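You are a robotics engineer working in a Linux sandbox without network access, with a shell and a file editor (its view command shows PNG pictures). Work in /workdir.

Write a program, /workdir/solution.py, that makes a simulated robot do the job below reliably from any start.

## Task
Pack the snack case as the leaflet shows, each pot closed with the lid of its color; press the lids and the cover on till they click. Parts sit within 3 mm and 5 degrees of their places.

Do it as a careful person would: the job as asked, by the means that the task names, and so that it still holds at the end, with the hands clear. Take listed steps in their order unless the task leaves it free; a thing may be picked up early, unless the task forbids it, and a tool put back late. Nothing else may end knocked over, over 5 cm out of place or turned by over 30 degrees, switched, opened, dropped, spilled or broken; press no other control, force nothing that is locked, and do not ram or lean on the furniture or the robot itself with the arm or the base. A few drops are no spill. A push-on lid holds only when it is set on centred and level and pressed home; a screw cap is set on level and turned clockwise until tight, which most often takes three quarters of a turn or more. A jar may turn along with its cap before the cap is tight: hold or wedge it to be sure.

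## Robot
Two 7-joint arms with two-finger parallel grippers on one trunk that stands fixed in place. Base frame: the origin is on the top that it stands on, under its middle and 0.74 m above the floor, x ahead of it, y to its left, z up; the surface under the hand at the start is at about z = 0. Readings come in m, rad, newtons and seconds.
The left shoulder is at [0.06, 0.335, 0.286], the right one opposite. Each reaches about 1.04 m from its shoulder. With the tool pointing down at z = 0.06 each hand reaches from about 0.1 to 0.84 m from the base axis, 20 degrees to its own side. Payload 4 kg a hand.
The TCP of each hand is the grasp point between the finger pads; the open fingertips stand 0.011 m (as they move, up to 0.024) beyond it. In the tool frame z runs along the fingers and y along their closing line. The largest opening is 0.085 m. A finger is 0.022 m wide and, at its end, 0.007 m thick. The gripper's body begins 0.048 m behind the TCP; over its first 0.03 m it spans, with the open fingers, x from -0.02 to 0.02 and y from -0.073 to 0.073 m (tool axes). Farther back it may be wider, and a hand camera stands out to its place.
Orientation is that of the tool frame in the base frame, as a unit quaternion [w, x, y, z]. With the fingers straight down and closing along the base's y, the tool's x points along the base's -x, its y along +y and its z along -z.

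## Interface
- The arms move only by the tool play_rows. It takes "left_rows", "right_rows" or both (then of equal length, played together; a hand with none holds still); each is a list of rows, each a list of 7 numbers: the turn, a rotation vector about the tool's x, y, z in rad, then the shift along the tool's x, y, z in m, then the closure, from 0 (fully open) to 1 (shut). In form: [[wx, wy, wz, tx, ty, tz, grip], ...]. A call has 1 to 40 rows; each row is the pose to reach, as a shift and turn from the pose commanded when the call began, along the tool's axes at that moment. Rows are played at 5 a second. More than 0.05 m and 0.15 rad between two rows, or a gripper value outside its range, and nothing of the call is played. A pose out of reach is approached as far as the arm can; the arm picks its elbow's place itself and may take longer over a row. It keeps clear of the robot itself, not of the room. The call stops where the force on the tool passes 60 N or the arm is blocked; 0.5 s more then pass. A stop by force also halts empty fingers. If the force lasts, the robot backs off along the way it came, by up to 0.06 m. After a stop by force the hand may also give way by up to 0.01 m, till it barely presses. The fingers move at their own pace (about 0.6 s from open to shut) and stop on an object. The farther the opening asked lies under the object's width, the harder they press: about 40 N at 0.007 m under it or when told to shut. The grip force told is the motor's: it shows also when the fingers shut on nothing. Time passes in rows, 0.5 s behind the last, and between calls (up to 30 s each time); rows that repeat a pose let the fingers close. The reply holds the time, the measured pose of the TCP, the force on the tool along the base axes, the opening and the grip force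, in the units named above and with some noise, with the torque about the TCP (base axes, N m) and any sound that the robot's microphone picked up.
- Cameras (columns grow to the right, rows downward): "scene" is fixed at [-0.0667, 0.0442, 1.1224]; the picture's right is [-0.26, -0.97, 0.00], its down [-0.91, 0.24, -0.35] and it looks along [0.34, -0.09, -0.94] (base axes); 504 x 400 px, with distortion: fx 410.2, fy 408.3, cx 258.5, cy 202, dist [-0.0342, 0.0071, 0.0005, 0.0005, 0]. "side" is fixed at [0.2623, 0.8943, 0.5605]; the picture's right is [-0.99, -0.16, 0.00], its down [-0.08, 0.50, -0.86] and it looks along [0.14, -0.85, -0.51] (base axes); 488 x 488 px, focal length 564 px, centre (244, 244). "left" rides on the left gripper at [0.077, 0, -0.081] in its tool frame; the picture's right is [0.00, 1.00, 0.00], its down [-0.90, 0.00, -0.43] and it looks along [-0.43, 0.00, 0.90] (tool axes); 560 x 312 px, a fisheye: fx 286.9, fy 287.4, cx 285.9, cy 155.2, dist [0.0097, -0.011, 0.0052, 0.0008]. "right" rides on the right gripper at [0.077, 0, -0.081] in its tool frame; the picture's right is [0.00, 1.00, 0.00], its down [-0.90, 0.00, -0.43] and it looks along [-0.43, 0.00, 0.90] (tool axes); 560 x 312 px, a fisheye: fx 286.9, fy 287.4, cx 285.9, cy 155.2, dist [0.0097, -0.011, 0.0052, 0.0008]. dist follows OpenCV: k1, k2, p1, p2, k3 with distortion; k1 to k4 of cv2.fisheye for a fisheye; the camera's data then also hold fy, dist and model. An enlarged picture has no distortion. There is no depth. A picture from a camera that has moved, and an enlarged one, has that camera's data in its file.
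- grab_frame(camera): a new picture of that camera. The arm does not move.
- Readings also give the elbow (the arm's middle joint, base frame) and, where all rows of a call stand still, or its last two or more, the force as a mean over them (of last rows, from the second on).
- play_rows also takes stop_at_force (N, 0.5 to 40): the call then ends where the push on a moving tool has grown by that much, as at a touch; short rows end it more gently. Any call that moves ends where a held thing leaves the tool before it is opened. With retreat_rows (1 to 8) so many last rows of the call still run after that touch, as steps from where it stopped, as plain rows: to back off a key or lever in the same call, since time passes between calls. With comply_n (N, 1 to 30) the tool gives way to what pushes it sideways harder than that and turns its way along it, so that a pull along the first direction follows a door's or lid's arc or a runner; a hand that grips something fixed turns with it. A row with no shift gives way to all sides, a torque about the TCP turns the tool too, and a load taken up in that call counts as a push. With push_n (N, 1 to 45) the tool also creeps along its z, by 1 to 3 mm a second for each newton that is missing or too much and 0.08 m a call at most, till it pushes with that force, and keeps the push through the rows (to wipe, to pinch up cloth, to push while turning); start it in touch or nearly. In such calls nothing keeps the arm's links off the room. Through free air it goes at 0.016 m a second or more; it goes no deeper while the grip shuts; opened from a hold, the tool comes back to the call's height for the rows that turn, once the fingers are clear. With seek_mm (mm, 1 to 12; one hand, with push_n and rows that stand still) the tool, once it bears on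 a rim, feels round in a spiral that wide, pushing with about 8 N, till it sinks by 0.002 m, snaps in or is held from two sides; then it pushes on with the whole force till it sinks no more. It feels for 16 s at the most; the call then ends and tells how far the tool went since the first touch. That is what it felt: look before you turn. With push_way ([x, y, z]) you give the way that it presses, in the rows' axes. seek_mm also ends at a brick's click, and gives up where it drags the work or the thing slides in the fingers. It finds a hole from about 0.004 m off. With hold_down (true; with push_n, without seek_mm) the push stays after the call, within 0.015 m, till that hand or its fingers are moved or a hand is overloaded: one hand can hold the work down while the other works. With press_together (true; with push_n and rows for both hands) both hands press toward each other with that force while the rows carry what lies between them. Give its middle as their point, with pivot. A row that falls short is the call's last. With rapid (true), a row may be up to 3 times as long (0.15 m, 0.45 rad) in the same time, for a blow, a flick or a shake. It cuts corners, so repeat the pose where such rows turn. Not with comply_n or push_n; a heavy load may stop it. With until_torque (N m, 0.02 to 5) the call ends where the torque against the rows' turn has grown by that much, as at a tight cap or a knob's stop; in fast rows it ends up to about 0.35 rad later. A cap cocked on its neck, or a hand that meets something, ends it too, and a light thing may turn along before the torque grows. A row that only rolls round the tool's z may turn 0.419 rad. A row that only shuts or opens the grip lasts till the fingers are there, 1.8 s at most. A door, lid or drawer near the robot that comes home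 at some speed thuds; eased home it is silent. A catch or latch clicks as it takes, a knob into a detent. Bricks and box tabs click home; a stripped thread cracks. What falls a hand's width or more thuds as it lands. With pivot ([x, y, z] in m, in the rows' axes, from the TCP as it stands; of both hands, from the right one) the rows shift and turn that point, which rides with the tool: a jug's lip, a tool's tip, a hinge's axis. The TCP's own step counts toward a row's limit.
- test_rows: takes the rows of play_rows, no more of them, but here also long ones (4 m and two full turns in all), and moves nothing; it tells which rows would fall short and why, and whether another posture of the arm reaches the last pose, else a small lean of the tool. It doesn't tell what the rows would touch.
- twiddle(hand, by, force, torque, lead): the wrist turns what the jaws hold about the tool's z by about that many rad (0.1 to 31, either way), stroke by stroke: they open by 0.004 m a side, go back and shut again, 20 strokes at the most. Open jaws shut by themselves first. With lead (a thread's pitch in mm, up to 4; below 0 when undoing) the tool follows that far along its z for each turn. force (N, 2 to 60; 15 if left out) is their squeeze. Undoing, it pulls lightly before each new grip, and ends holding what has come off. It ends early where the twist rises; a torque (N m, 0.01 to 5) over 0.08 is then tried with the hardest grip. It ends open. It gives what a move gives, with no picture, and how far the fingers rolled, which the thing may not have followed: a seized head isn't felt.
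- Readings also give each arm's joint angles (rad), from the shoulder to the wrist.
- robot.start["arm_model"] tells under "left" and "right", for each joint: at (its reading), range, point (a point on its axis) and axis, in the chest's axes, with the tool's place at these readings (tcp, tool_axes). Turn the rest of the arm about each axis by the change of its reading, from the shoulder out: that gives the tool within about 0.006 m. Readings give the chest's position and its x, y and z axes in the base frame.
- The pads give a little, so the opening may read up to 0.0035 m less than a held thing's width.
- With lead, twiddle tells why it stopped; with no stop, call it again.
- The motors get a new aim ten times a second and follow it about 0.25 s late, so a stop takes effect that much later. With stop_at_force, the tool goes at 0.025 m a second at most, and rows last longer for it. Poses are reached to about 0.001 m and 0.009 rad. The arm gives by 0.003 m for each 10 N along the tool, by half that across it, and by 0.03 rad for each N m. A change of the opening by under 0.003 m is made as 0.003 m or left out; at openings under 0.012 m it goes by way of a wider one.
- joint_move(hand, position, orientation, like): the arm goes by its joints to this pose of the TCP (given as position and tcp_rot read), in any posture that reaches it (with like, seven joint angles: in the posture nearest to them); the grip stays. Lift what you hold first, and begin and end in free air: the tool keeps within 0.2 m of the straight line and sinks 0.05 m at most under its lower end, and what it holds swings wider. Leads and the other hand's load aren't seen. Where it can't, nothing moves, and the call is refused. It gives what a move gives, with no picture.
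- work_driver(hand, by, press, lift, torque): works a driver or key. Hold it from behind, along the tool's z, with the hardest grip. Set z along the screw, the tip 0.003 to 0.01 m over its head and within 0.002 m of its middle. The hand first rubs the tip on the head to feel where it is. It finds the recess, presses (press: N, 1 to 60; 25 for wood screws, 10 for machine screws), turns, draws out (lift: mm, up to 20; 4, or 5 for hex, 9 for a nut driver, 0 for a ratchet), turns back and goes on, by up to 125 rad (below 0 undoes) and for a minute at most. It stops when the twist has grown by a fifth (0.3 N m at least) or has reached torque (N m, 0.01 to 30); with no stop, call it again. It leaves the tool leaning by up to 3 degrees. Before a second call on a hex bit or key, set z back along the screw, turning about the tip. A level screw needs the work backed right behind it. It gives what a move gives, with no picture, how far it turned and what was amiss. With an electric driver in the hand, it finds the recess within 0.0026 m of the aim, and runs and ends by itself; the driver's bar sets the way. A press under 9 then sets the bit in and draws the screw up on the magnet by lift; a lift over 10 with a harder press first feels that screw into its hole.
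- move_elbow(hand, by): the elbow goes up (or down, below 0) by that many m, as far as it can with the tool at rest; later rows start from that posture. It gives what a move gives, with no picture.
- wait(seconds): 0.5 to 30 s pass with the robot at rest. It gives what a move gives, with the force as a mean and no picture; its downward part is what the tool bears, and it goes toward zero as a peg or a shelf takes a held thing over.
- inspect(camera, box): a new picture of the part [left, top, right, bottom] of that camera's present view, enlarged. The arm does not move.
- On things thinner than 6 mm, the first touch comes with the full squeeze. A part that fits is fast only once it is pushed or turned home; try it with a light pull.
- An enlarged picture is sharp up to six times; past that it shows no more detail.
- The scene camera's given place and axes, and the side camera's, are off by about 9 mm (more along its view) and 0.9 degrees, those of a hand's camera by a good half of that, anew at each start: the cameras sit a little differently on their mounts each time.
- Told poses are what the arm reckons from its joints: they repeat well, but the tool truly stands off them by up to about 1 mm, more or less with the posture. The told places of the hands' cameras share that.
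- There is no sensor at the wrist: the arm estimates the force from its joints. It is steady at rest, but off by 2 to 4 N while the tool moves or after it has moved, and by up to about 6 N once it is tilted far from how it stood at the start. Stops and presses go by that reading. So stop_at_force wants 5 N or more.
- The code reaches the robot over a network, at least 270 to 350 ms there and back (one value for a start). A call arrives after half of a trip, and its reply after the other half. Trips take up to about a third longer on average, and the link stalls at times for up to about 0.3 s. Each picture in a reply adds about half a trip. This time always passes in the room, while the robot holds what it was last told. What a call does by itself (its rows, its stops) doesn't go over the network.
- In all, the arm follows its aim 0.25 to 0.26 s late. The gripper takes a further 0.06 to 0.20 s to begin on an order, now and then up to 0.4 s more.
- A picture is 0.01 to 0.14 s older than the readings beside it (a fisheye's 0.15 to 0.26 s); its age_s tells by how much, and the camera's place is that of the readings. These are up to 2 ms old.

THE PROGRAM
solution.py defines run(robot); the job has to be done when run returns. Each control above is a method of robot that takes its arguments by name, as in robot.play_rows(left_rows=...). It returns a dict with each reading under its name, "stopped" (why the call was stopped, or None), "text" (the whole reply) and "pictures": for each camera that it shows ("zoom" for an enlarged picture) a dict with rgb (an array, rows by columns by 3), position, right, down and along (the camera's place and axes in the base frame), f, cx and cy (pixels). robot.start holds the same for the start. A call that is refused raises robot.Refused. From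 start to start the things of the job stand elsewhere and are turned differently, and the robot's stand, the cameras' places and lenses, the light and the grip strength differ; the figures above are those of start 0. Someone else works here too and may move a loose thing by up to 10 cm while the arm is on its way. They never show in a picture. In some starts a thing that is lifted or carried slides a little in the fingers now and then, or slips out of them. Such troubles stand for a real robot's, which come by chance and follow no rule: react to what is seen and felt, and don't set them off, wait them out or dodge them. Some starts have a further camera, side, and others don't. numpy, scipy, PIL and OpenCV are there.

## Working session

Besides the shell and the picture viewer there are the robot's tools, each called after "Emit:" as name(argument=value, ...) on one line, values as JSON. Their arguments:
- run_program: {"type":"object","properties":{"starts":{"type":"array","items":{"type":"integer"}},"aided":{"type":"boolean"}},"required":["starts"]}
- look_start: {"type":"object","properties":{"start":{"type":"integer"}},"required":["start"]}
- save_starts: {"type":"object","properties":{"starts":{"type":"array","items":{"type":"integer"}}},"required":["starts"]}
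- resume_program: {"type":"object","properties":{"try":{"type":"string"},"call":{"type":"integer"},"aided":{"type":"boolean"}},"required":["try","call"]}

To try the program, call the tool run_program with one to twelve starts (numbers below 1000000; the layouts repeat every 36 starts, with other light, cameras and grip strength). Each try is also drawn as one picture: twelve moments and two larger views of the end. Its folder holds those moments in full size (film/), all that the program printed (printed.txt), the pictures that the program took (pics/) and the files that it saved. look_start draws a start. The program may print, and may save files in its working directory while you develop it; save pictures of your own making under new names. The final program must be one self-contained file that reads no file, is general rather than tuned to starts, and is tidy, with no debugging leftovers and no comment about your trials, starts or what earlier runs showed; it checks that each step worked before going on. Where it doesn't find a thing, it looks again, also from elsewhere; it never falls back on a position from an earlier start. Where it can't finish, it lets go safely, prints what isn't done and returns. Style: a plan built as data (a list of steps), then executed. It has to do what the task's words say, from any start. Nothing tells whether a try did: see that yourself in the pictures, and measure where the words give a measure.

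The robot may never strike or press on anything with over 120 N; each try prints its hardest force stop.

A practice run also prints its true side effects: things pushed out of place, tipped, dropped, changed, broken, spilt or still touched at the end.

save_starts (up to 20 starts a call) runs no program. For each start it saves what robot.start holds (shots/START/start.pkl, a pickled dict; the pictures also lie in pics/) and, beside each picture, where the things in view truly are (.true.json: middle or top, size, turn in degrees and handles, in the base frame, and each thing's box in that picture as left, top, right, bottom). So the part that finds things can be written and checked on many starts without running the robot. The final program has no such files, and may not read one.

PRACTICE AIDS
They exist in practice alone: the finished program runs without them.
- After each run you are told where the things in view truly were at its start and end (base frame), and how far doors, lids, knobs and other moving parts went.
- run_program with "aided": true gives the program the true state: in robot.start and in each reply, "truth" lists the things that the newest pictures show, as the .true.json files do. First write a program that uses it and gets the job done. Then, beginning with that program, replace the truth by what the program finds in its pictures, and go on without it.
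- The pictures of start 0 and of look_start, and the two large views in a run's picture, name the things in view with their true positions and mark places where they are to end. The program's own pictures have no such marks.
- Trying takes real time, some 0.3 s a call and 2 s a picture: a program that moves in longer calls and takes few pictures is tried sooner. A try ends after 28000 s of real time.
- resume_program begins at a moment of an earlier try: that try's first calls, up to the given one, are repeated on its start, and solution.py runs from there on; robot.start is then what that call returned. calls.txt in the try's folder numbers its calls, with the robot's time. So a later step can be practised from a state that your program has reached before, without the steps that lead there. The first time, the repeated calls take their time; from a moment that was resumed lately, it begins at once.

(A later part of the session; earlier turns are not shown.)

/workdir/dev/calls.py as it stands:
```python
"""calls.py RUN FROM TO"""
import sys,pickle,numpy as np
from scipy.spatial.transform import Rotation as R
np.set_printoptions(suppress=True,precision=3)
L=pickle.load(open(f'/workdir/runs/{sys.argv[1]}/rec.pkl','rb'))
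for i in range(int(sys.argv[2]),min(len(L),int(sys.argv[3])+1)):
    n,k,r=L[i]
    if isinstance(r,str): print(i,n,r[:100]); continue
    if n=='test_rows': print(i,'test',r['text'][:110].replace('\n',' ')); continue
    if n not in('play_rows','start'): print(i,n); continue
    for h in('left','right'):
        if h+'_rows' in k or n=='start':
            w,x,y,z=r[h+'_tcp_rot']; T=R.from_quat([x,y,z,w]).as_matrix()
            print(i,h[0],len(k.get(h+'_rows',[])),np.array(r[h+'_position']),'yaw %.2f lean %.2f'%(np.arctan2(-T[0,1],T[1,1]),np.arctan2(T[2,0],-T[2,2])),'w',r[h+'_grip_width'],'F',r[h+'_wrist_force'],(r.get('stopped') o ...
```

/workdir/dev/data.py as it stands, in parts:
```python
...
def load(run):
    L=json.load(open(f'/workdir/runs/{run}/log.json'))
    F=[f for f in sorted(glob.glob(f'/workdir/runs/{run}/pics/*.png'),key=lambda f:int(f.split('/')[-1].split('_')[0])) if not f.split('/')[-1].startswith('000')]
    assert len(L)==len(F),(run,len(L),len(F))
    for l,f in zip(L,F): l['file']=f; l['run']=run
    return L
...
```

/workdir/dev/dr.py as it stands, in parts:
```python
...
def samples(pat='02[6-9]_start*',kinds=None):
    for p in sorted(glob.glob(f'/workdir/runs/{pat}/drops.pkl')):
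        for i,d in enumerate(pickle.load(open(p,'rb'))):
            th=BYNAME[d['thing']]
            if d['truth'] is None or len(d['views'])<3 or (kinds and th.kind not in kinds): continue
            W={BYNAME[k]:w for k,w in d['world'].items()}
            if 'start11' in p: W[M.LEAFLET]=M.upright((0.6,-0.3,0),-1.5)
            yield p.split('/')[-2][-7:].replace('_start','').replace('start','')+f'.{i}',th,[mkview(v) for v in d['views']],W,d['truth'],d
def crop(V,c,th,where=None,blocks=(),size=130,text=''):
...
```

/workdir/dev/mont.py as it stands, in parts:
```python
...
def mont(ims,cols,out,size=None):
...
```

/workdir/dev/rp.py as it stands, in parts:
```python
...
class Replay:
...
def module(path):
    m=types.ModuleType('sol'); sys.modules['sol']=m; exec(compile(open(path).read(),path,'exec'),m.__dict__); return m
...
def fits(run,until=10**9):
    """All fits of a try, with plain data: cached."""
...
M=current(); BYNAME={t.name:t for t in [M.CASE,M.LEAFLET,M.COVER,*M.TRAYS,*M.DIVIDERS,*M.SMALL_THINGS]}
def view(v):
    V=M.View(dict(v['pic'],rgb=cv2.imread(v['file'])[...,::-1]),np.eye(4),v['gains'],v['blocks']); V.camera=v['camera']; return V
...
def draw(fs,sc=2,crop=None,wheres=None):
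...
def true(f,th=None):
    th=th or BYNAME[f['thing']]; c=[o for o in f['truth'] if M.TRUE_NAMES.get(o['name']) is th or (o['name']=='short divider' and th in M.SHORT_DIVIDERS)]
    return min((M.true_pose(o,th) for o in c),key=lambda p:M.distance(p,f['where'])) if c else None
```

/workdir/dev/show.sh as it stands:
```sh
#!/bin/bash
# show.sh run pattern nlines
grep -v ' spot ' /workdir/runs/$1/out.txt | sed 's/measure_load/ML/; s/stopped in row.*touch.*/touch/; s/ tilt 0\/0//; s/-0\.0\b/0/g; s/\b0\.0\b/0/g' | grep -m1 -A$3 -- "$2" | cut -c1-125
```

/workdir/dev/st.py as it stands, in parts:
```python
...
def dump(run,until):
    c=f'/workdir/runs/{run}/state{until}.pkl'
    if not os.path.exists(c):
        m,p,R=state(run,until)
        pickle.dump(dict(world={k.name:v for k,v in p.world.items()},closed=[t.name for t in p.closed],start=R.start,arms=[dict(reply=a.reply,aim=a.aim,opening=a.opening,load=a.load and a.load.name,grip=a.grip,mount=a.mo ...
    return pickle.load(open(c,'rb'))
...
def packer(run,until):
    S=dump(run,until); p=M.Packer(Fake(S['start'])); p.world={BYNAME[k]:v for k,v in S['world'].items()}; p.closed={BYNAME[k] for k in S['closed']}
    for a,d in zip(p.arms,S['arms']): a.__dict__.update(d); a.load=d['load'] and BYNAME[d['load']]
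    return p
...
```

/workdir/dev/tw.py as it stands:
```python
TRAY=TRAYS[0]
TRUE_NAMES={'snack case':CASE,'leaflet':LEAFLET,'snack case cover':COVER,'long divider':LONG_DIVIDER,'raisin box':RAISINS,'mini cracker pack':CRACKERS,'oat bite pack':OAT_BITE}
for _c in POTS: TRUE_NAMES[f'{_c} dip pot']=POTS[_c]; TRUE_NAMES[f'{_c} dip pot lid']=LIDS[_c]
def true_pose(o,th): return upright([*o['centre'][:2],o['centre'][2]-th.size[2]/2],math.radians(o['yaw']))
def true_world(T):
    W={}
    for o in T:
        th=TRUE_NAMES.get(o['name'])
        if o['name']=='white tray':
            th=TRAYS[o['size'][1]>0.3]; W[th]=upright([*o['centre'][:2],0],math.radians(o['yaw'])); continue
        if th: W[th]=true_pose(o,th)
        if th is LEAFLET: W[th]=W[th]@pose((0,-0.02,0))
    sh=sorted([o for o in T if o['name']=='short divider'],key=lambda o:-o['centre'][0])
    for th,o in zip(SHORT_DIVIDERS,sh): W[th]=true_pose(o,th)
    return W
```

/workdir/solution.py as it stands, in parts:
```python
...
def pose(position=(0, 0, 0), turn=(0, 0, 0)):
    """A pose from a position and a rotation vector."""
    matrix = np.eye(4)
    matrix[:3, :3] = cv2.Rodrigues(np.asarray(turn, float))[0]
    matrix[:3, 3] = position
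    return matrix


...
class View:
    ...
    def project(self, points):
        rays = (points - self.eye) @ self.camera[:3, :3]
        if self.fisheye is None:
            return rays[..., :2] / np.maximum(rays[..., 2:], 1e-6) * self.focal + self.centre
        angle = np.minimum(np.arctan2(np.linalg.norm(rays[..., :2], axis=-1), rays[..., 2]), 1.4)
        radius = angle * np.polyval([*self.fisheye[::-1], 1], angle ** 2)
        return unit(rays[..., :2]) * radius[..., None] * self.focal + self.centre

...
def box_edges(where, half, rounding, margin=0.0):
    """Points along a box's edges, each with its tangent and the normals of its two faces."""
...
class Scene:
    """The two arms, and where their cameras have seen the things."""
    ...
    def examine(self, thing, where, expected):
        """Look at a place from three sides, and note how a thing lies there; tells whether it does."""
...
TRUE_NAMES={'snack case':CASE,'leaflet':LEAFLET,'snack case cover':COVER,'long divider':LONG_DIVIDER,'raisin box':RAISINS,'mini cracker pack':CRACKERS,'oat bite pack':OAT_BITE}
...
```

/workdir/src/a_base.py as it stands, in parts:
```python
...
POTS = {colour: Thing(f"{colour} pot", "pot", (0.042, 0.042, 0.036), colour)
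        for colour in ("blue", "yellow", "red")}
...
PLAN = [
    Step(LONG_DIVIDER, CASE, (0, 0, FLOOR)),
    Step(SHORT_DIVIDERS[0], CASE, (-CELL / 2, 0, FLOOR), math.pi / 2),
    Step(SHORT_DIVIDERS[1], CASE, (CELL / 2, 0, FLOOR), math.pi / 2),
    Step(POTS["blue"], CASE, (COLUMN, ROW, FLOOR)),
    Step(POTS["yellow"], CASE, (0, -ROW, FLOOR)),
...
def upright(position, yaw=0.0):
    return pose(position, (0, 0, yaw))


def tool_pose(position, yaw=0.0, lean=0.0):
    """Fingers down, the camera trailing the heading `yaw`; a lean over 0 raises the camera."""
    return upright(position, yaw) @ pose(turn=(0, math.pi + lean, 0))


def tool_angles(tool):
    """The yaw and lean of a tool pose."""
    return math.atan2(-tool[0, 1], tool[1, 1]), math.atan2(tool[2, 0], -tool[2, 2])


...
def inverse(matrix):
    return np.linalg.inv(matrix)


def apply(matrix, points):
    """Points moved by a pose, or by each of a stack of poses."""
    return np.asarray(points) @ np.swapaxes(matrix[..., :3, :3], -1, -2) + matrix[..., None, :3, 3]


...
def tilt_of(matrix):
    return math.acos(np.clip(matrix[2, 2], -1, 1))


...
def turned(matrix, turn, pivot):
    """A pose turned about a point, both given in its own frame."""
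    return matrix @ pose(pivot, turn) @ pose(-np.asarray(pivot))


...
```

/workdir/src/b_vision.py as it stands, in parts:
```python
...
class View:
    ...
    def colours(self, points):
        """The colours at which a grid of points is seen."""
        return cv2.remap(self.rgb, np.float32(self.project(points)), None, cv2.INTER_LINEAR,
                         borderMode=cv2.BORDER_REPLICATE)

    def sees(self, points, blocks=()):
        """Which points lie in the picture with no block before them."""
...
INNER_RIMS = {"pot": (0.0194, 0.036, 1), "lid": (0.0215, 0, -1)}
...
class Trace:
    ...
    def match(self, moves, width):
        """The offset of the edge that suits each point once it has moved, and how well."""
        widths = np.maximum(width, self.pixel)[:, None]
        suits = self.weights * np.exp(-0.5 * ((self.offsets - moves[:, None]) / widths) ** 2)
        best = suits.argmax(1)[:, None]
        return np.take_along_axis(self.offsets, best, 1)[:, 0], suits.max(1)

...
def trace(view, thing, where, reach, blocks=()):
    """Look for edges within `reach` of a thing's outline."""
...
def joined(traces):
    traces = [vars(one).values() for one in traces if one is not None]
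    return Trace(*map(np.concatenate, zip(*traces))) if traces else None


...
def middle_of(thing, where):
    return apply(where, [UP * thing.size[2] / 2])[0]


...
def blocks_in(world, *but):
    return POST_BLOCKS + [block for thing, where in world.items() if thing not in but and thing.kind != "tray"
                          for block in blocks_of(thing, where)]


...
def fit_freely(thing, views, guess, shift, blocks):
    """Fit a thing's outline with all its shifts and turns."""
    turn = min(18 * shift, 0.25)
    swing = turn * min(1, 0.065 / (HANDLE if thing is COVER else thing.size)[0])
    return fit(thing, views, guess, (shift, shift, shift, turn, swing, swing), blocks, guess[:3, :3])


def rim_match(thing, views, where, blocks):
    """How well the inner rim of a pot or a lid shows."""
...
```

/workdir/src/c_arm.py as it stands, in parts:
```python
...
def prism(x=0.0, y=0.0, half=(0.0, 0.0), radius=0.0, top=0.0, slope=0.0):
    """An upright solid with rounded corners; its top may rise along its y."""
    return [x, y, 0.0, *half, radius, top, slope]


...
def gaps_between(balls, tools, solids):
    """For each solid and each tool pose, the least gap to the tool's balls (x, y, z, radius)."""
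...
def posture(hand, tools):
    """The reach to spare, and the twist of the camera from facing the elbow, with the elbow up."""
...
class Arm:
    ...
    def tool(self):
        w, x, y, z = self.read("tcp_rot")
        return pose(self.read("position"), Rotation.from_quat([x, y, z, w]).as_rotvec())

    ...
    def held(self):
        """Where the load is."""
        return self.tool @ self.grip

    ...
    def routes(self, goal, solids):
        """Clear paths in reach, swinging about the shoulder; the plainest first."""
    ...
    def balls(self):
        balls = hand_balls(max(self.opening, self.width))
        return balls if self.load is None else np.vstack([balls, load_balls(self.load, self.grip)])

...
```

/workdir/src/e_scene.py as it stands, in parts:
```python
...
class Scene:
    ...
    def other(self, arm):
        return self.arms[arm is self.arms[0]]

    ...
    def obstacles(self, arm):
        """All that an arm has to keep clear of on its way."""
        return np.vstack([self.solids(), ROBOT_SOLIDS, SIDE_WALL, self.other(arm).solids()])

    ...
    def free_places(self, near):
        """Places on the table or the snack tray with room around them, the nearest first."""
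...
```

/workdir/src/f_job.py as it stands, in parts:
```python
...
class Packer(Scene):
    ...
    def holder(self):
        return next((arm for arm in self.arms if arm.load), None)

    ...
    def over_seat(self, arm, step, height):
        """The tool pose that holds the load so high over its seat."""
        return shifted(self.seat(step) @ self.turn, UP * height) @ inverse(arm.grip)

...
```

View /workdir/dev/view/m.png

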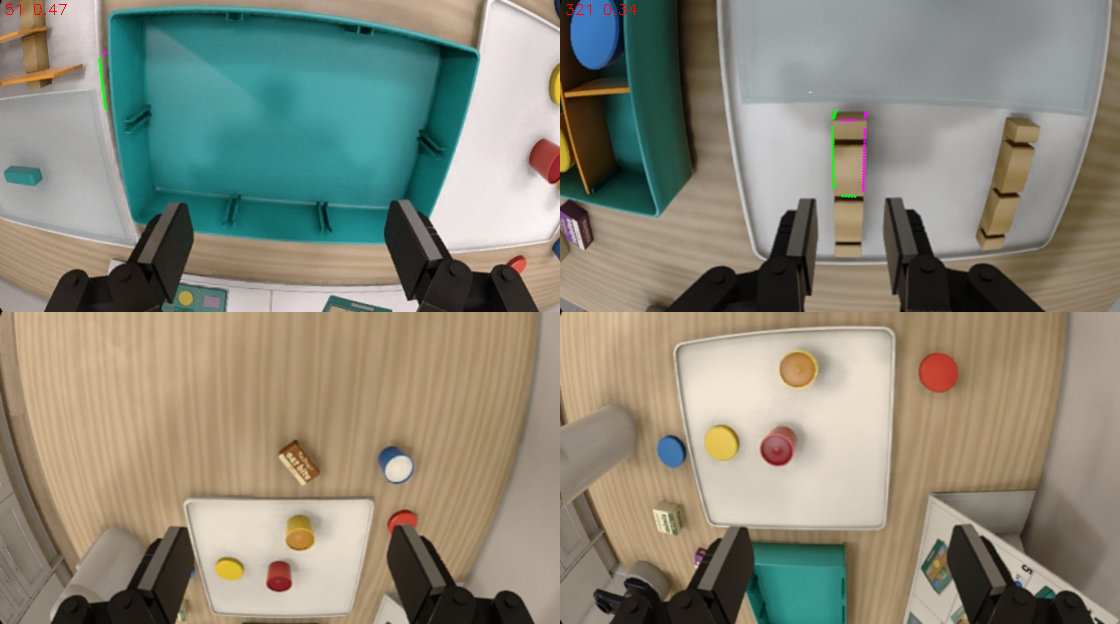

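```bash
cd /workdir/dev; export OMP_NUM_THREADS=1; cat > e.py <<'EOF'
from dr import *
R={**pickle.load(open('/tmp/R0.pkl','rb')),**pickle.load(open('/tmp/R1.pkl','rb'))}
def disc(th,V,w,blocks):
    out=[]
    z=th.size[2]*(w[2,2]>0)
    r,a=np.meshgrid(np.linspace(0.2,1,6)*(th.size[0]/2-0.0045),np.arange(24)*np.pi/12)
    P=M.apply(w,np.stack([r*np.cos(a),r*np.sin(a),0*r+z],-1))
    for v in V:
        s=v.sees(P,blocks)
        if s.mean()<0.8: continue
        lab=cv2.cvtColor(v.colours(P),cv2.COLOR_RGB2Lab)[s]; out.append(np.linalg.norm(lab.std(0)))
    return np.array(out)
ims=[]
for n,th,V,W,o,d in samples(kinds=('pot','lid')):
    if n not in R or 30<o['tilt']<150: continue
    w=R[n]; B=M.blocks_in(W,th); print(n,th.name,o['tilt'],disc(th,V[1:4],w,B),round(M.rim_match(th,V[1:4],w,B),2))
    ims.append(crop(V[1],o['centre'],th,text=f"{n} {o['tilt']}"))
F=fits('027_start32',206); f=[f for f in F if f['thing']=='red pot' and f['n']==201][-1]; V=[view(v) for v in f['views']]; w=true(f)
print('32',disc(M.POTS['red'],V,w,[]),disc(M.POTS['red'],V,f['where'],[]))
ims+=[crop(v,w[:3,3]+(0,0,0.018),M.POTS['red']) for v in V]
for run in ('025_start3','025_start8','027_start9'):
    seen=set()
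    for f in fits(run):
        th=BYNAME[f['thing']]
        if th.kind in('pot','lid') and 'take' in f['by'] and th not in seen: seen.add(th); print(th.name[:7]+th.kind[0],disc(th,[view(f['views'][0])],f['where'],[]),end=' ')
    print()
mont(ims,8,'view/m.png')
EOF
python3 e.py
```

```text
0.0 blue pot 0 [3.8 4.2 4.5] 0.21
0.2 red pot 180 [2.4 2.2 4.7] 0.0
0.3 yellow lid 165 [ 8.4 10.5  8.8] 0.19
0.4 red lid 153 [3.9 5.4 6. ] 0.1
11.0 blue pot 180 [1.8 4.  2.7] 0.0
11.1 red pot 0 [4.9 4.9 5.1] 0.19
11.3 yellow lid 161 [ 8.7 11.5  8.2] 0.17
11.4 red lid 168 [8.4 8.8 8.9] 0.18
12.0 blue pot 19 [4.7 7.7 3.8] 0.2
12.3 blue lid 180 [10.7  6.1  9.8] 0.19
12.4 yellow lid 0 [2.2 3.2 1.3] 0.0
4.1 red pot 180 [1.5 4.6 3.2] 0.0
4.2 blue lid 180 [ 7.7 11.1  7.2] 0.2
4.4 red lid 180 [10.8  7.2  7.9] 0.16
7.0 blue pot 0 [3.4 3.8 4.5] 0.22
7.2 red pot 180 [1.8 4.  1.9] 0.0
7.3 blue lid 180 [8.1 7.3] 0.18
7.4 yellow lid 180 [5.  8.5 9.5] 0.19
7.5 red lid 180 [5.5 9.6 5.7] 0.15
32 [4.1 4.7] [4.2 4.3]
```

View /workdir/dev/view/m.png

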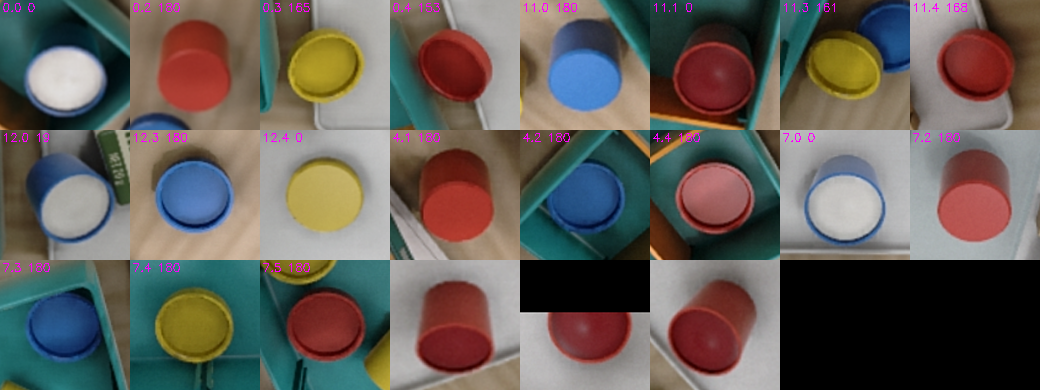

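```bash
cd /workdir/dev; export OMP_NUM_THREADS=1; cat > e.py <<'EOF'
from dr import *
R={**pickle.load(open('/tmp/R0.pkl','rb')),**pickle.load(open('/tmp/R1.pkl','rb'))}
def rims(th,V,w,B):
    e=M.joined(M.trace(v,th,w,0.002,B) for v in V); s=e.match(np.zeros(len(e.points)),0.0006)[1]; p=M.apply(M.inverse(w),e.points)
    r,h,_=M.INNER_RIMS[th.kind]; end=np.abs(p[:,2]-h)<1e-4; inner=end&np.isclose(np.linalg.norm(p[:,:2],axis=1),r); outer=end&~inner
    return f"{s[inner].sum()/max(inner.sum(),10):.2f}/{np.minimum(s[outer],0.35).sum()/max(outer.sum(),10):.2f}"
def both(n,th,V,w,B):
    out=[]
    for t in (0,np.pi):
        s=M.fit_freely(th,V,M.turned(w,(t,0,0),M.UP*th.size[2]/2),0.004,B); s=M.fit_freely(th,V,s.where,0.002,B); out.append(f"tilt {np.degrees(M.tilt_of(s.where)):3.0f} {s.score:.2f} {rims(th,V,s.where,B)}")
    print(n,th.name[:3],th.kind,' | '.join(out))
for n,th,V,W,o,d in samples(kinds=('pot',)):
    if n in R: both(f"{n} {o['tilt']}",th,V[1:4],R[n],M.blocks_in(W,th))
F=fits('027_start32',206); f=[f for f in F if f['thing']=='red pot' and f['n']==201][-1]; both(32,M.POTS['red'],[view(v) for v in f['views']],true(f),[])
for n,th,V,W,o,d in samples(kinds=('lid',)):
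    if n in R and n in('12.4','0.4','7.3','4.4'): both(f"{n} {o['tilt']}",th,V[1:4],R[n],M.blocks_in(W,th))
EOF
python3 e.py
```

```text
0.0 0 blu pot tilt   1 0.35 0.14/0.28 | tilt 174 0.35 0.00/0.11
0.2 180 red pot tilt 177 0.59 0.00/0.30 | tilt   2 0.28 0.14/0.19
11.0 180 blu pot tilt 177 0.61 0.00/0.34 | tilt   2 0.34 0.19/0.21
11.1 0 red pot tilt   0 0.43 0.18/0.32 | tilt 176 0.38 0.00/0.08
12.0 19 blu pot tilt  18 0.44 0.21/0.28 | tilt 168 0.42 0.00/0.30
12.1 89 yel pot tilt  88 0.42 0.28/0.27 | tilt  92 0.35 0.15/0.17
12.2 87 red pot tilt  89 0.52 0.20/0.32 | tilt  91 0.56 0.00/0.25
4.0 87 blu pot tilt  87 0.60 0.00/0.33 | tilt  99 0.49 0.00/0.35
4.1 180 red pot tilt 177 0.60 0.00/0.35 | tilt   3 0.30 0.16/0.20
7.0 0 blu pot tilt   2 0.42 0.24/0.29 | tilt 174 0.38 0.00/0.18
7.1 87 yel pot tilt  86 0.64 0.00/0.34 | tilt 101 0.40 0.00/0.28
7.2 180 red pot tilt 178 0.60 0.00/0.35 | tilt   6 0.22 0.12/0.20
32 red pot tilt   3 0.41 0.16/0.29 | tilt 171 0.45 0.00/0.33
0.4 153 red lid tilt 151 0.39 0.10/0.29 | tilt  28 0.36 0.00/0.35
12.4 0 yel lid tilt   1 0.39 0.00/0.25 | tilt 178 0.34 0.02/0.32
4.4 180 red lid tilt 179 0.40 0.16/0.33 | tilt   3 0.40 0.00/0.05
7.3 180 blu lid tilt 179 0.42 0.18/0.33 | tilt   0 0.41 0.00/0.00
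```

```bash
cd /workdir/dev; export OMP_NUM_THREADS=1; cat > e.py <<'EOF'
from st import *
np.set_printoptions(precision=3)
def why(P,arm,goal):
    sol=P.obstacles(arm); sp,tw=M.posture(arm.hand,[arm.tool,goal]); print(arm.hand,'from',arm.tool[:3,3],np.array(M.tool_angles(arm.tool)),'to',goal[:3,3],np.array(M.tool_angles(goal)),'spare',sp,'twist',tw,arm.twist,'routes',len(list(arm.routes(goal,sol))),'no solids',len(list(arm.routes(goal,np.array([M.prism(5,5)])))))
    print('other at',P.other(arm).tool[:3,3],'gaps',np.sort(M.gaps_between(arm.balls(),[arm.tool,goal],sol),axis=0)[:2].T)
P=packer('027_start1',175); arm=P.holder(); st=M.PLAN[2]
for t in (0,np.pi):
    P.turn=M.upright((0,0,0),t); why(P,arm,P.over_seat(arm,st,0.089))
P=packer('027_start32',223); arm=P.holder(); print(M.tilt_of(arm.grip)); fp=P.free_places(arm.held[:3,3]); print(np.array(fp)[:12:3])
why(P,arm,M.tool_pose(fp[0]+(0,0,0.08),0))
EOF
python3 e.py; cd ..; dev/calls.py 027_start1 168 176 2>/dev/null | cut -c1-200 || python3 dev/calls.py 027_start1 168 176 | cut -c1-200
```

```text
left from [ 0.217 -0.378  0.14 ] [1.566 0.174] to [ 0.335 -0.138  0.139] [3.095 0.175] spare [0.032 0.165] twist [2.89  4.341] 2.889952590574795 routes 0 no solids 17
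other at [ 0.269 -0.57   0.251] gaps [[-0.09  -0.063]
 [ 0.037  0.037]]
left from [ 0.217 -0.378  0.14 ] [1.566 0.174] to [ 0.385 -0.141  0.139] [-0.046  0.175] spare [0.032 0.098] twist [2.89  0.811] 2.889952590574795 routes 0 no solids 15
other at [ 0.269 -0.57   0.251] gaps [[-0.09  -0.063]
 [ 0.037  0.037]]
3.141592653589793
[[0.36  0.18  0.005]
 [0.34  0.2   0.005]
 [0.4   0.2   0.005]
 [0.38  0.22  0.005]]
right from [ 0.359 -0.219  0.27 ] [-2.955 -0.005] to [0.36  0.18  0.085] [-0. -0.] spare [0.005 0.122] twist [2.948 5.24 ] 2.948029037922064 routes 9 no solids 11
other at [0.361 0.22  0.27 ] gaps [[ 0.178  0.179]
 [-0.105 -0.1  ]]
```

```bash
cd /workdir; grep -v ' spot \|aim_camera' runs/027_start2/out.txt | grep -n '==\|!!\|^[a-z]' | cut -c1-130 | head -60
```

```text
1:[51] 87s == long divider
11:[80] 153s == first short divider
20:[106] 196s == second short divider
29:[132] 239s == blue pot
37:[157] 289s == yellow pot
46:[182] 340s == red pot
54:[202] 381s == blue lid
68:[230] 426s == yellow lid
83:[262] 482s == red lid
90:  [279] has_settled !! no 3.5 2.0 !!e(-2.0,2.9,-2.5,0.0) tilt 0/6 li25/89 li25/88
91:  [281] measure_load 3.5 11.9 !!e(-1.5,2.4,-3.6,0.0) tilt 0/6 li26/87 li30/87
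92:  [284] measure_load 0.3 11.9 !!e(-1.8,2.8,-3.6,0.0) tilt 0/6 li27/87 li30/87
93:  [286] has_settled !! no 0.8 3.3 !!e(-1.3,2.4,-3.2,0.0) tilt 0/2 li12/89 li12/88
94:  [288] measure_load 0.6 9.5 !!e(-1.5,2.7,-3.0,0.0) tilt 0/2 li30/89 li30/89
95:  [293] measure_load 0.2 12.2 !!e(-1.8,3.1,-3.3,0.0) tilt 0/2 li29/89 li30/89
96:  [295] has_settled !! no 0.6 1.9 !!e(-2.0,2.6,-3.6,0.0) tilt 0/5 li11/88 li13/88
106:[317] 561s == oat bite pack
115:[345] 608s == cracker pack
124:[370] 650s == raisin box
127:raisin box: the raisin box is not where it was
128:[375] 662s !! regroup pa6/112 pa6/112
129:  [385] examine !! raisin box True [0.475 0.071 0.   ] e(-0.4,0.2,0.0,-0.0) tilt 0/0 
133:[392] 699s !! set_aside
135:  [406] examine !! raisin box True [0.38  0.199 0.005] e(0.7,-0.3,-0.2,0.5) tilt 7/0 
139:[413] 767s !! set_aside
141:  [427] examine !! raisin box False  
142:[427] 796s !! search raisin box
143:  [439] examine !! raisin box False  
144:raisin box: the raisin box is nowhere to be seen
145:[487] 956s !! regroup 
146:  [499] examine !! raisin box False  
147:[499] 983s !! search raisin box
148:  [511] examine !! raisin box True [0.387 0.198 0.011] !!e(-3.0,2.9,-6.5,-0.7) tilt 95/0 
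150:  [517] measure !!e(-1.1,1.4,-6.5,1.3) tilt 95/0 pa35/78 pa35/78
151:  [519] measure !!e(-1.8,1.7,-6.5,0.5) tilt 95/0 pa33/119 pa32/119
152:[521] 1067s !! hand_over right tilt 1.48
160:[605] 1258s !! set_aside
161:  [623] examine !! raisin box True [ 0.314 -0.561  0.   ] e(1.9,-0.6,0.0,0.0) tilt 0/0 
170:[645] 1366s == review
171:[648] 1371s !! look_closely raisin box pa34/78 pa34/78
173:[654] 1383s == yellow pot
181:[679] 1431s == cover
196:[710] 1480s == end
197:[710] 1480s !! regroup co86/52 co86/52
```

```bash
cd /workdir; dev/show.sh 027_start2 '== raisin' 100 | grep -v 'aim_camera' | head -64; dev/show.sh 027_start2 '== red lid' 26 | tail -20
```

```text
[370] 650s == raisin box
  [372] approach left [ 1.41 -0.  ] [-0.  0. 36.] 
  [373] measure e(-0.2,-0.3,0,-0.1) pa55/78 pa55/78
raisin box: the raisin box is not where it was
[375] 662s !! regroup pa6/112 pa6/112
  [385] examine !! raisin box True [0.475 0.071 0.   ] e(-0.4,0.2,0,0) 
  [387] approach left [ 2.97 -0.  ] [ 0. -0. 26.] 
  [388] measure e(-0.4,0.3,0,0.4) pa50/119 pa50/119
  [390] measure e(-0.1,-0.8,0,0.3) pa44/119 pa44/119
[392] 699s !! set_aside
   [395] touch
  [406] examine !! raisin box True [0.38  0.199 0.005] e(0.7,-0.3,-0.2,0.5) tilt 7/0 
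  [408] approach left [-3.13 -0.  ] [-2. -1. 28.] 
  [409] measure e(1.0,-0.1,-0.2,0) tilt 7/0 pa35/78 pa35/78
  [411] measure e(-1.1,-0.7,-0.2,0.5) tilt 7/0 pa30/112 pa30/112
[413] 767s !! set_aside
   [416] touch
  [427] examine !! raisin box False  
[427] 796s !! search raisin box
  [439] examine !! raisin box False  
raisin box: the raisin box is nowhere to be seen
[487] 956s !! regroup 
  [499] examine !! raisin box False  
[499] 983s !! search raisin box
  [511] examine !! raisin box True [0.387 0.198 0.011] !!e(-3.0,2.9,-6.5,-0.7) tilt 95/0 
  [516] approach right [-0.54  0.  ] [-0. 15. 10.] 
  [517] measure !!e(-1.1,1.4,-6.5,1.3) tilt 95/0 pa35/78 pa35/78
  [519] measure !!e(-1.8,1.7,-6.5,0.5) tilt 95/0 pa33/119 pa32/119
[521] 1067s !! hand_over right tilt 1.48
  [533] pass_load False widths 0.0473 0.048 pa37/173
  [547] pass_load False widths 0.0473 0.0484 pa37/149
  [561] pass_load False widths 0.0473 0.0488 pa30/158
  [575] pass_load False widths 0.0473 0.048 pa27/142
  [589] pass_load False widths 0.0473 0.048 pa36/144
  [603] pass_load False widths 0.0473 0.0484 pa29/134
  [605] hand_over holder right pa29/134
[605] 1258s !! set_aside
  [623] examine !! raisin box True [ 0.314 -0.561  0.   ] e(1.9,-0.6,0,0) 
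  [625] approach right [1.57 0.  ] [-0.  0. 36.] 
  [626] measure e(2.3,-0.3,0,0.5) pa36/80 pa36/80
  [628] measure e(2.0,1.1,0,-0.1) pa27/112 pa28/112
  [633] ML 0.5 67.4 e(-0.7,0,0.3,0.3) ca60/156 ca61/156 pa43/78 pa41/76
   [638] touch
  [642] has_settled ok 0.4 0.4 e(-0.7,0.5,0.3,-0.1) pa45/26 pa53/42
  [645] measure e(-1.1,-1.2,0,0.2) pa33/84 pa22/78
  [645] check stray 2.3 0 e(-1.4,-0.4,0,0.2) pa33/84 pa22/78
[645] 1366s == review
[648] 1371s !! look_closely raisin box pa34/78 pa34/78
  [654] measure e(1.9,-0.3,0,0.4) pa26/78 pa32/78
[654] 1383s == yellow pot
  [659] approach right [-0.79 -0.  ] [ 0.  0. 23.] 
  [660] measure e(0.2,0.5,-0.5,0) li40/96 li40/96
  [662] measure e(0.2,0.2,-0.5,0) li39/93 li39/93
  [667] ML 0.7 60.0 e(0.3,0.7,-0.5,0) tilt 0/1 ca61/289 ca61/289 li22/89 li23/93
  [676] has_settled ok 0.4 0.2 e(-0.5,0.6,-0.7,0) li29/89 li29/89
  [679] measure e(-0.3,0.6,-0.5,0) li43/96 li43/96
  [679] check stray 0.1 0 e(-0.5,1.0,-0.5,0) li43/96 li43/96
[679] 1431s == cover
  [681] approach right [-1.67  0.  ] [-0.  0. 38.] 
  [682] measure e(-0.2,0.7,0,0.3) co87/52 co87/52
  [684] measure e(-0.4,0,0,0.3) co82/58 co82/58
  [279] has_settled !! no 3.5 2.0 !!e(-2.0,2.9,-2.5,0) tilt 0/6 li25/89 li25/88
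  [281] ML 3.5 11.9 !!e(-1.5,2.4,-3.6,0) tilt 0/6 li26/87 li30/87
  [284] ML 0.3 11.9 !!e(-1.8,2.8,-3.6,0) tilt 0/6 li27/87 li30/87
  [286] has_settled !! no 0.8 3.3 !!e(-1.3,2.4,-3.2,0) tilt 0/2 li12/89 li12/88
  [288] ML 0.6 9.5 !!e(-1.5,2.7,-3.0,0) tilt 0/2 li30/89 li30/89
  [293] ML 0.2 12.2 !!e(-1.8,3.1,-3.3,0) tilt 0/2 li29/89 li30/89
  [295] has_settled !! no 0.6 1.9 !!e(-2.0,2.6,-3.6,0) tilt 0/5 li11/88 li13/88
  [299] aim_camera True left [0.47 0.12 0.25] [-2.36 -0.4 ] 
  [300] ML 0.8 13.4 e(-0.9,2.1,-1.1,0) tilt 1/5 ca64/91 ca63/93 li25/35 li28/33
  [305] ML 0.3 12.4 e(-1.1,1.3,-1.1,0) tilt 0/4 li29/91 li29/90
  [307] has_settled ok 1.5 2.0 e(0.2,0.1,-0.5,0) tilt 0/4 li15/88 li17/90
  [310] measure e(-0.6,0.4,0.5,0) li36/101 li36/101
  [310] check stray 0.8 2.0 e(-0.2,1.1,0.5,0) li36/101 li36/101
   [314] heard: snap | push 15 [-0.8, 0.2, 15.4] [397.1  41.1  69.8]
  [317] measure e(-0.1,0.8,-0.5,0) li37/96 li37/96
  [317] check e(0,1.5,-0.5,0) li37/96 li37/96
  [317] press  li37/96 li37/96
[317] 561s == oat bite pack
  [322] approach left [2.59 0.  ] [ 0. -0. 37.] 
  [323] measure e(0.7,0,0,-0.1) pa42/62 pa43/62
```

```bash
cd /workdir/dev; export OMP_NUM_THREADS=1; cat > e.py <<'EOF'
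from rp import *
F=fits('027_start8',202)
G=[f for f in F if f['thing']=='yellow pot' and f['n']>192]
for f in G: print(f['n'],round(f['score'],2),f['points'],1000*(f['where'][:3,3]-f['guess'][:3,3]),round(np.degrees(M.tilt_of(f['where']))),[(o['tilt'],1000*(np.array(o['centre'])-M.middle_of(M.POTS['red'],f['guess']))) for o in f['truth'] if o['name']=='yellow dip pot'])
mont([draw([G[1]],1),draw([G[3]],1),cv2.resize(cv2.imread(G[-1]['views'][0]['file']),(312,312))],3,'view/m.png')
EOF
python3 e.py; python3 calls.py 027_start8 193 200 | cut -c1-180;  python3 calls.py 027_start8 279 282 | cut -c1-180
```

```text
193 0.31 105 [ 0.3 -0.4  0. ] 0 [(0, array([-0.4,  0.1,  0. ]))]
193 0.31 105 [ 0.3 -0.4  0. ] 0 [(0, array([-0.4,  0.1,  0. ]))]
198 0.3 90 [-1.5  1.   0.2] 0 [(0, array([-1.1, -0. ,  2.9]))]
198 0.3 90 [-2.9  2.  -3.6] 1 [(0, array([-1.1, -0. ,  2.9]))]
201 0.0 0 [0. 0. 0.] 0 [(0, array([-1.1, -0. ,  2.9]))]
201 0.0 0 [0. 0. 0.] 0 [(0, array([-1.1, -0. ,  2.9]))]
193 grab_frame
194 l 2 [ 0.124 -0.053  0.034] yaw 1.83 lean -0.00 w 0.0396 F [1.7, 1.2, 1.3] 
195 l 4 [ 0.125 -0.052  0.107] yaw 1.83 lean -0.00 w 0.0392 F [0.6, 0.7, 0.6] 
196 test every row is in reach
197 l 10 [ 0.284 -0.003  0.108] yaw 2.52 lean 0.00 w 0.0392 F [0.2, 0.8, 0.6] 
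198 grab_frame
199 test every row is in reach
200 r 15 [ 0.362 -0.138  0.299] yaw 2.09 lean -0.40 w 0.0852 F [0.4, -0.8, -1.3] 
279 l 1 [ 0.283 -0.002  0.12 ] yaw 2.51 lean -0.00 w 0.0392 F [0.2, 0.3, -1.6] 
280 test every row is in reach
281 l 26 [0.361 0.239 0.088] yaw -1.31 lean -0.00 w 0.0344 F [0.7, -0.4, -1.1] row 25 (left hand): the held thing left the tool; the comma
282 l 14 [0.361 0.239 0.033] yaw -1.31 lean -0.00 w 0.0344 F [1.0, -0.7, -1.1] 
```

View /workdir/dev/view/m.png

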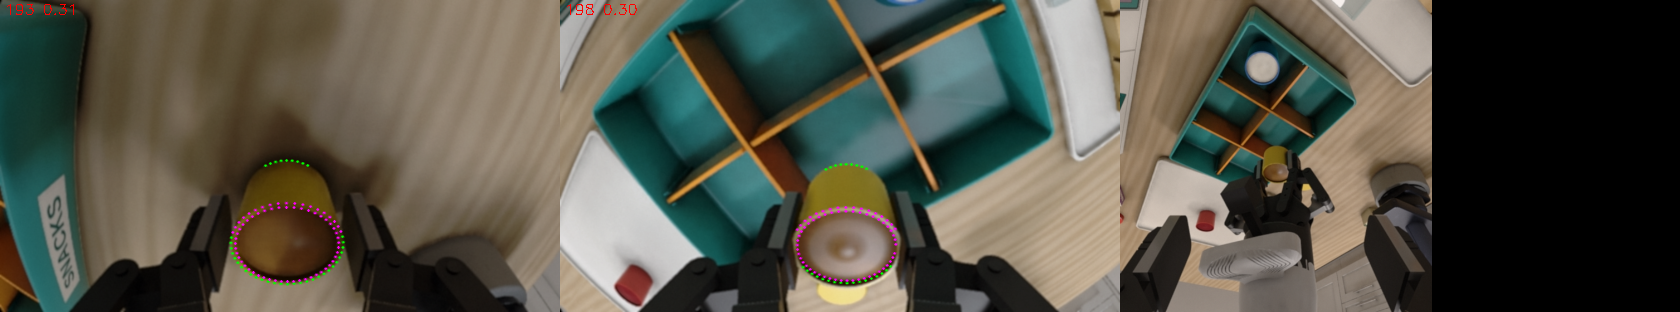

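```bash
cd /workdir/dev; export OMP_NUM_THREADS=1; cat > ex.py <<'EOF'
"""ex.py RUN...: dump the inputs of examine() of recorded tries as drops.pkl"""
from rp import *
for run in sys.argv[1:]:
    R=Replay(run,10**9); m=module(R.d+'/solution.py'); out=[]; ex=m.Scene.examine; lo=m.Scene.look_over; V=[]; T=[]
    def look(s,*a,**k):
        v=lo(s,*a,**k)
        if v: V.append(v); T.extend(m.REC.T)
        return v
    def exam(s,th,where,*a,**k):
        V.clear(); T.clear(); r=ex(s,th,where,*a,**k); c=[o for o in T if m.TRUE_NAMES.get(o['name']) is th or (o['name']=='short divider' and th in m.SHORT_DIVIDERS)]
        o=min(c,key=lambda o:np.linalg.norm(np.array(o['centre'])-where[:3,3])) if c else dict(centre=[9,9,0],tilt=-1,yaw=0)
        vs=[dict(vars(v),rgb=np.uint8(v.rgb*255+0.5)) for v in V[-3:]]
        out.append(dict(thing=th.name,views=vs[:1]+vs,truth=o,last=where,asked=where,world={k.name:w for k,w in s.world.items() if k is not th})); return r
    m.Scene.examine=exam; m.Scene.look_over=look
    try:
        with contextlib.redirect_stdout(io.StringIO()): m.run(R)
    except Stop: pass
    pickle.dump(out,open(R.d+'/drops.pkl','wb')); print(run,len(out))
EOF
grep -c ' examine ' ../runs/027_*/out.txt | tr '\n' ' '; (timeout 550 python3 ex.py 027_start2 & timeout 550 python3 ex.py 027_start32 027_start9; wait)
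cat > e.py <<'EOF'
from rp import *
F=fits('027_start9',324); h=[f for f in F if f['thing']=='oat bite pack' and f['n']in(316,321)]
Vs=[view(h[-1]['views'][0])]+[view(v) for v in h[0]['views']]
mid=M.upright((0.268,-0.292,0.005),np.radians(-87)); ims=[]
for V in Vs[:2]:
    im=cv2.resize((V.rgb[...,::-1]*255).astype(np.uint8),None,fx=2,fy=2)
    for s in(-1,1):
        P=np.array([e[0] for e in M.box_edges(mid@M.pose((s*0.05,0,0.009)),np.array([0.009,0.055,0.009]),0)])
        for uv in V.project(P)*2+0.5: cv2.circle(im,(int(uv[0]),int(uv[1])),1,(0,255,0),-1)
    ims.append(im[100:,400:])
mont(ims,2,'view/m.png')
EOF
python3 e.py
```

```text
../runs/027_start1/out.txt:4 ../runs/027_start10/out.txt:0 ../runs/027_start11/out.txt:0 ../runs/027_start17/out.txt:2 ../runs/027_start2/out.txt:7 ../runs/027_start25/out.txt:0 ../runs/027_start3/out.txt:2 ../runs/027_start32/out.txt:1 ../runs/027_start34/out.txt:1 ../runs/027_start6/out.txt:1 ../runs/027_start8/out.txt:1 ../runs/027_start9/out.txt:1 027_start32 1
027_start9 1
027_start2 7
```

View /workdir/dev/view/m.png

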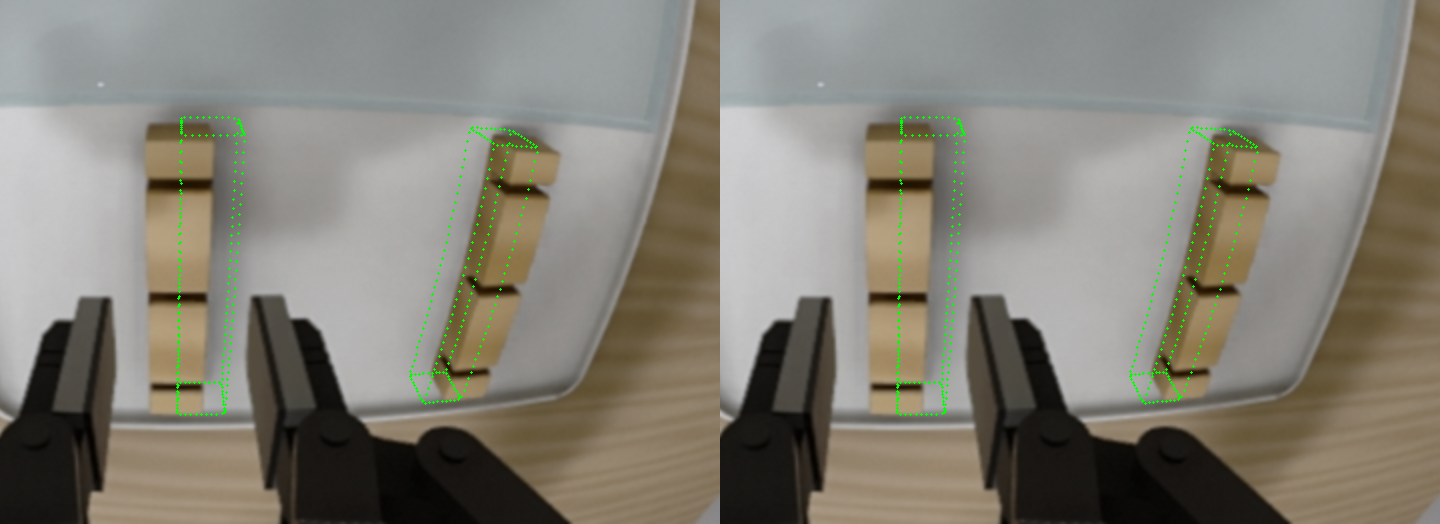

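```bash
cd /workdir; for s in 1 3 17 34 6 8; do grep -B6 ' examine ' runs/027_start$s/out.txt | grep -v 'aim_camera\|^--' | cut -c1-120 | sed "s/^/$s /"; done; cd dev; export OMP_NUM_THREADS=1;  (timeout 550 python3 ex.py 027_start1 027_start34 027_start8 & timeout 550 python3 ex.py 027_start3 027_start17 027_start6; wait)
```

```text
1   [88] spot first short divider False 
1   [88] examine !! first short divider False  
1   [111] examine !! first short divider True [ 0.257 -0.403  0.009] e(-0.6,0.0,0.0,-0.2) tilt 0/0 
1   [121] spot first short divider False 
1   [121] examine !! first short divider False  
1   [142] examine !! first short divider True [ 0.257 -0.404  0.009] e(0.1,-0.9,0.0,-0.4) tilt 0/1 
3    [246] stopped in row 11 (right hand): the held thing left the tool; the commanded pose is now the measured
3 yellow lid: something is in its way
3 [246] 457s !! regroup ca56/308 po37/56 po37/56 li32/92 li32/91
3   [256] examine !! yellow lid True [ 0.317 -0.039  0.039] e(0.1,0.9,0.7,0.0) tilt 8/8 
3   [264] measure e(0.9,-0.6,0.7,0.0) tilt 8/8 li32/93 li32/93
3 [266] 526s !! set_aside
3    [269] stopped in row 11 (left hand): touch; the commanded pose now l
3   [280] examine !! yellow lid True [0.321 0.199 0.005] e(0.2,-0.5,-0.5,0.0) tilt 0/0 
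17   [269] spot red lid False 
17   [269] examine !! red lid False  
17   [281] examine !! red lid True [0.306 0.478 0.   ] e(0.6,-0.0,-0.5,0.0) tilt 0/0 
34   [138] measure e(0.3,0.1,0.0,0.0) tilt 0/0 po41/96 po42/96
34 blue pot: the blue pot is not where it was
34 [140] 260s !! regroup po6/99 po7/101
34   [150] examine !! blue pot True [0.408 0.461 0.005] e(-0.2,-0.4,-0.0,0.0) tilt 0/0 
6   [231] measure e(0.7,0.6,-0.5,0.0) tilt 0/0 li35/96 li36/96
6 yellow lid: the yellow lid is not where it was
6 [233] 452s !! regroup li3/91 li3/91
6   [243] examine !! yellow lid True [0.39  0.369 0.005] e(0.7,1.0,-0.5,0.0) tilt 0/0 
8   [134] examine !! second short divider True [ 0.169 -0.299  0.009] e(0.3,-0.5,0.0,-0.2) tilt 0/0 
027_start1 4
027_start34 1
027_start8 1
027_start3 2
027_start17 2
027_start6 1
```

```bash
cd /workdir; dev/show.sh 027_start1 '== first' 36 | cut -c1-110;  dev/show.sh 027_start17 '== red lid' 14 | cut -c1-110; dev/show.sh 027_start8 '== second' 12 | cut -c1-110
```

```text
[74] 146s == first short divider
  [80] approach left [1.57 0.17] [-34.   0.  44.] 
  [81] measure e(0.1,0.5,0,-0.3) di84/67 di84/67
  [83] measure e(0.2,0.5,0,-0.2) di86/54 di86/54
   [85] stopped in row 5 (left hand): the held thing left the tool; the commanded pose is now the measured o
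first short divider: it has slipped out
[85] 175s !! regroup di86/54 di86/54
  [88] aim_camera False right [ 0.27 -0.57  0.25] [1.57 0.  ] 
  [88] aim_camera False left [0.25 0.68 0.25] [-1.57 -0.  ] 
  [88] aim_camera False right [ 0.27 -0.57  0.25] [1.57 0.  ] 
  [88] aim_camera False left [0.25 0.68 0.25] [-1.57 -0.  ] 
  [88] aim_camera False right [ 0.27 -0.57  0.25] [1.57 0.  ] 
  [88] aim_camera False left [0.25 0.68 0.25] [-1.57 -0.  ] 
  [88] examine !! first short divider False  
[88] 184s !! search first short divider
  [88] aim_camera False right [ 0.27 -0.57  0.25] [1.57 0.  ] 
  [88] aim_camera False left [0.25 0.68 0.25] [-1.57 -0.  ] 
  [88] aim_camera False right [ 0.27 -0.57  0.25] [1.57 0.  ] 
  [88] aim_camera False left [0.25 0.68 0.25] [-1.57 -0.  ] 
  [90] aim_camera True right [ 0.4  -0.24  0.21] [-1.57 -0.15] 
  [91] aim_camera False right [ 0.4  -0.24  0.21] [-1.57 -0.15] 
  [96] aim_camera True left [ 0.28 -0.31  0.14] [-2.62 -0.15] 
  [100] aim_camera False right [ 0.27 -0.57  0.25] [1.57 0.  ] 
  [103] aim_camera True left [ 0.26 -0.31  0.14] [-1.05 -0.15] 
  [108] aim_camera False right [ 0.27 -0.57  0.25] [1.57 0.  ] 
  [110] aim_camera True left [ 0.26 -0.31  0.14] [1.84 0.05] 
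  [111] examine !! first short divider True [ 0.257 -0.403  0.009] e(-0.6,0,0,-0.2) 
  [113] approach left [1.57 0.17] [-34.   0.  44.] 
  [114] measure e(-0.4,-0.1,0,-0.2) di84/67 di84/67
  [116] measure e(-0.5,-0.1,0,-0.2) di81/56 di81/56
   [118] stopped in row 5 (left hand): the held thing left the tool; the commanded pose is now the measured o
first short divider: it has slipped out
[118] 258s !! regroup di81/56 di81/56
  [121] aim_camera False right [ 0.27 -0.57  0.25] [1.57 0.  ] 
  [121] aim_camera False left [0.25 0.68 0.25] [-1.57 -0.  ] 
  [121] aim_camera False right [ 0.27 -0.57  0.25] [1.57 0.  ] 
  [121] aim_camera False left [0.25 0.68 0.25] [-1.57 -0.  ] 
[257] 464s == red lid
  [262] approach left [-2.36 -0.18] [-3. -3. 24.] 
  [263] measure e(0.2,0.1,-0.5,0) li41/104 li41/104
red lid: the red lid is not where it was
[265] 480s !! regroup li2/89 li3/90
  [266] aim_camera False left [0.23 0.45 0.12] [-2.36 -0.17] 
  [269] aim_camera False right [ 0.27 -0.57  0.25] [1.57 0.  ] 
  [269] aim_camera False left [0.25 0.68 0.25] [-1.57 -0.  ] 
  [269] aim_camera False right [ 0.27 -0.57  0.25] [1.57 0.  ] 
  [269] aim_camera False left [0.25 0.68 0.25] [-1.57 -0.  ] 
  [269] aim_camera False right [ 0.27 -0.57  0.25] [1.57 0.  ] 
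  [269] examine !! red lid False  
[269] 486s !! search red lid
  [269] aim_camera False left [0.25 0.68 0.25] [-1.57 -0.  ] 
  [269] aim_camera False right [ 0.27 -0.57  0.25] [1.57 0.  ] 
[106] 192s == second short divider
  [111] approach left [1.47 0.35] [-48.   0.  45.] 
  [112] measure e(0,-2.2,0,0) di80/69 di82/70
  [114] measure e(0.2,-0.9,0,0.1) di79/53 di79/53
   [116] stopped in row 5 (left hand): the held thing left the tool; the commanded pose is now the measured o
second short divider: it has slipped out
[116] 209s !! regroup di79/53 di79/53
  [119] aim_camera False right [ 0.27 -0.57  0.25] [ 1.57 -0.  ] 
  [121] aim_camera True left [ 0.18 -0.29  0.14] [-2.62 -0.15] 
  [125] aim_camera False right [ 0.27 -0.57  0.25] [ 1.57 -0.  ] 
  [127] aim_camera True left [ 0.18 -0.29  0.14] [-2.62 -0.15] 
  [131] aim_camera False right [ 0.27 -0.57  0.25] [ 1.57 -0.  ] 
  [133] aim_camera True left [ 0.17 -0.28  0.14] [-1.83 -0.15] 
```

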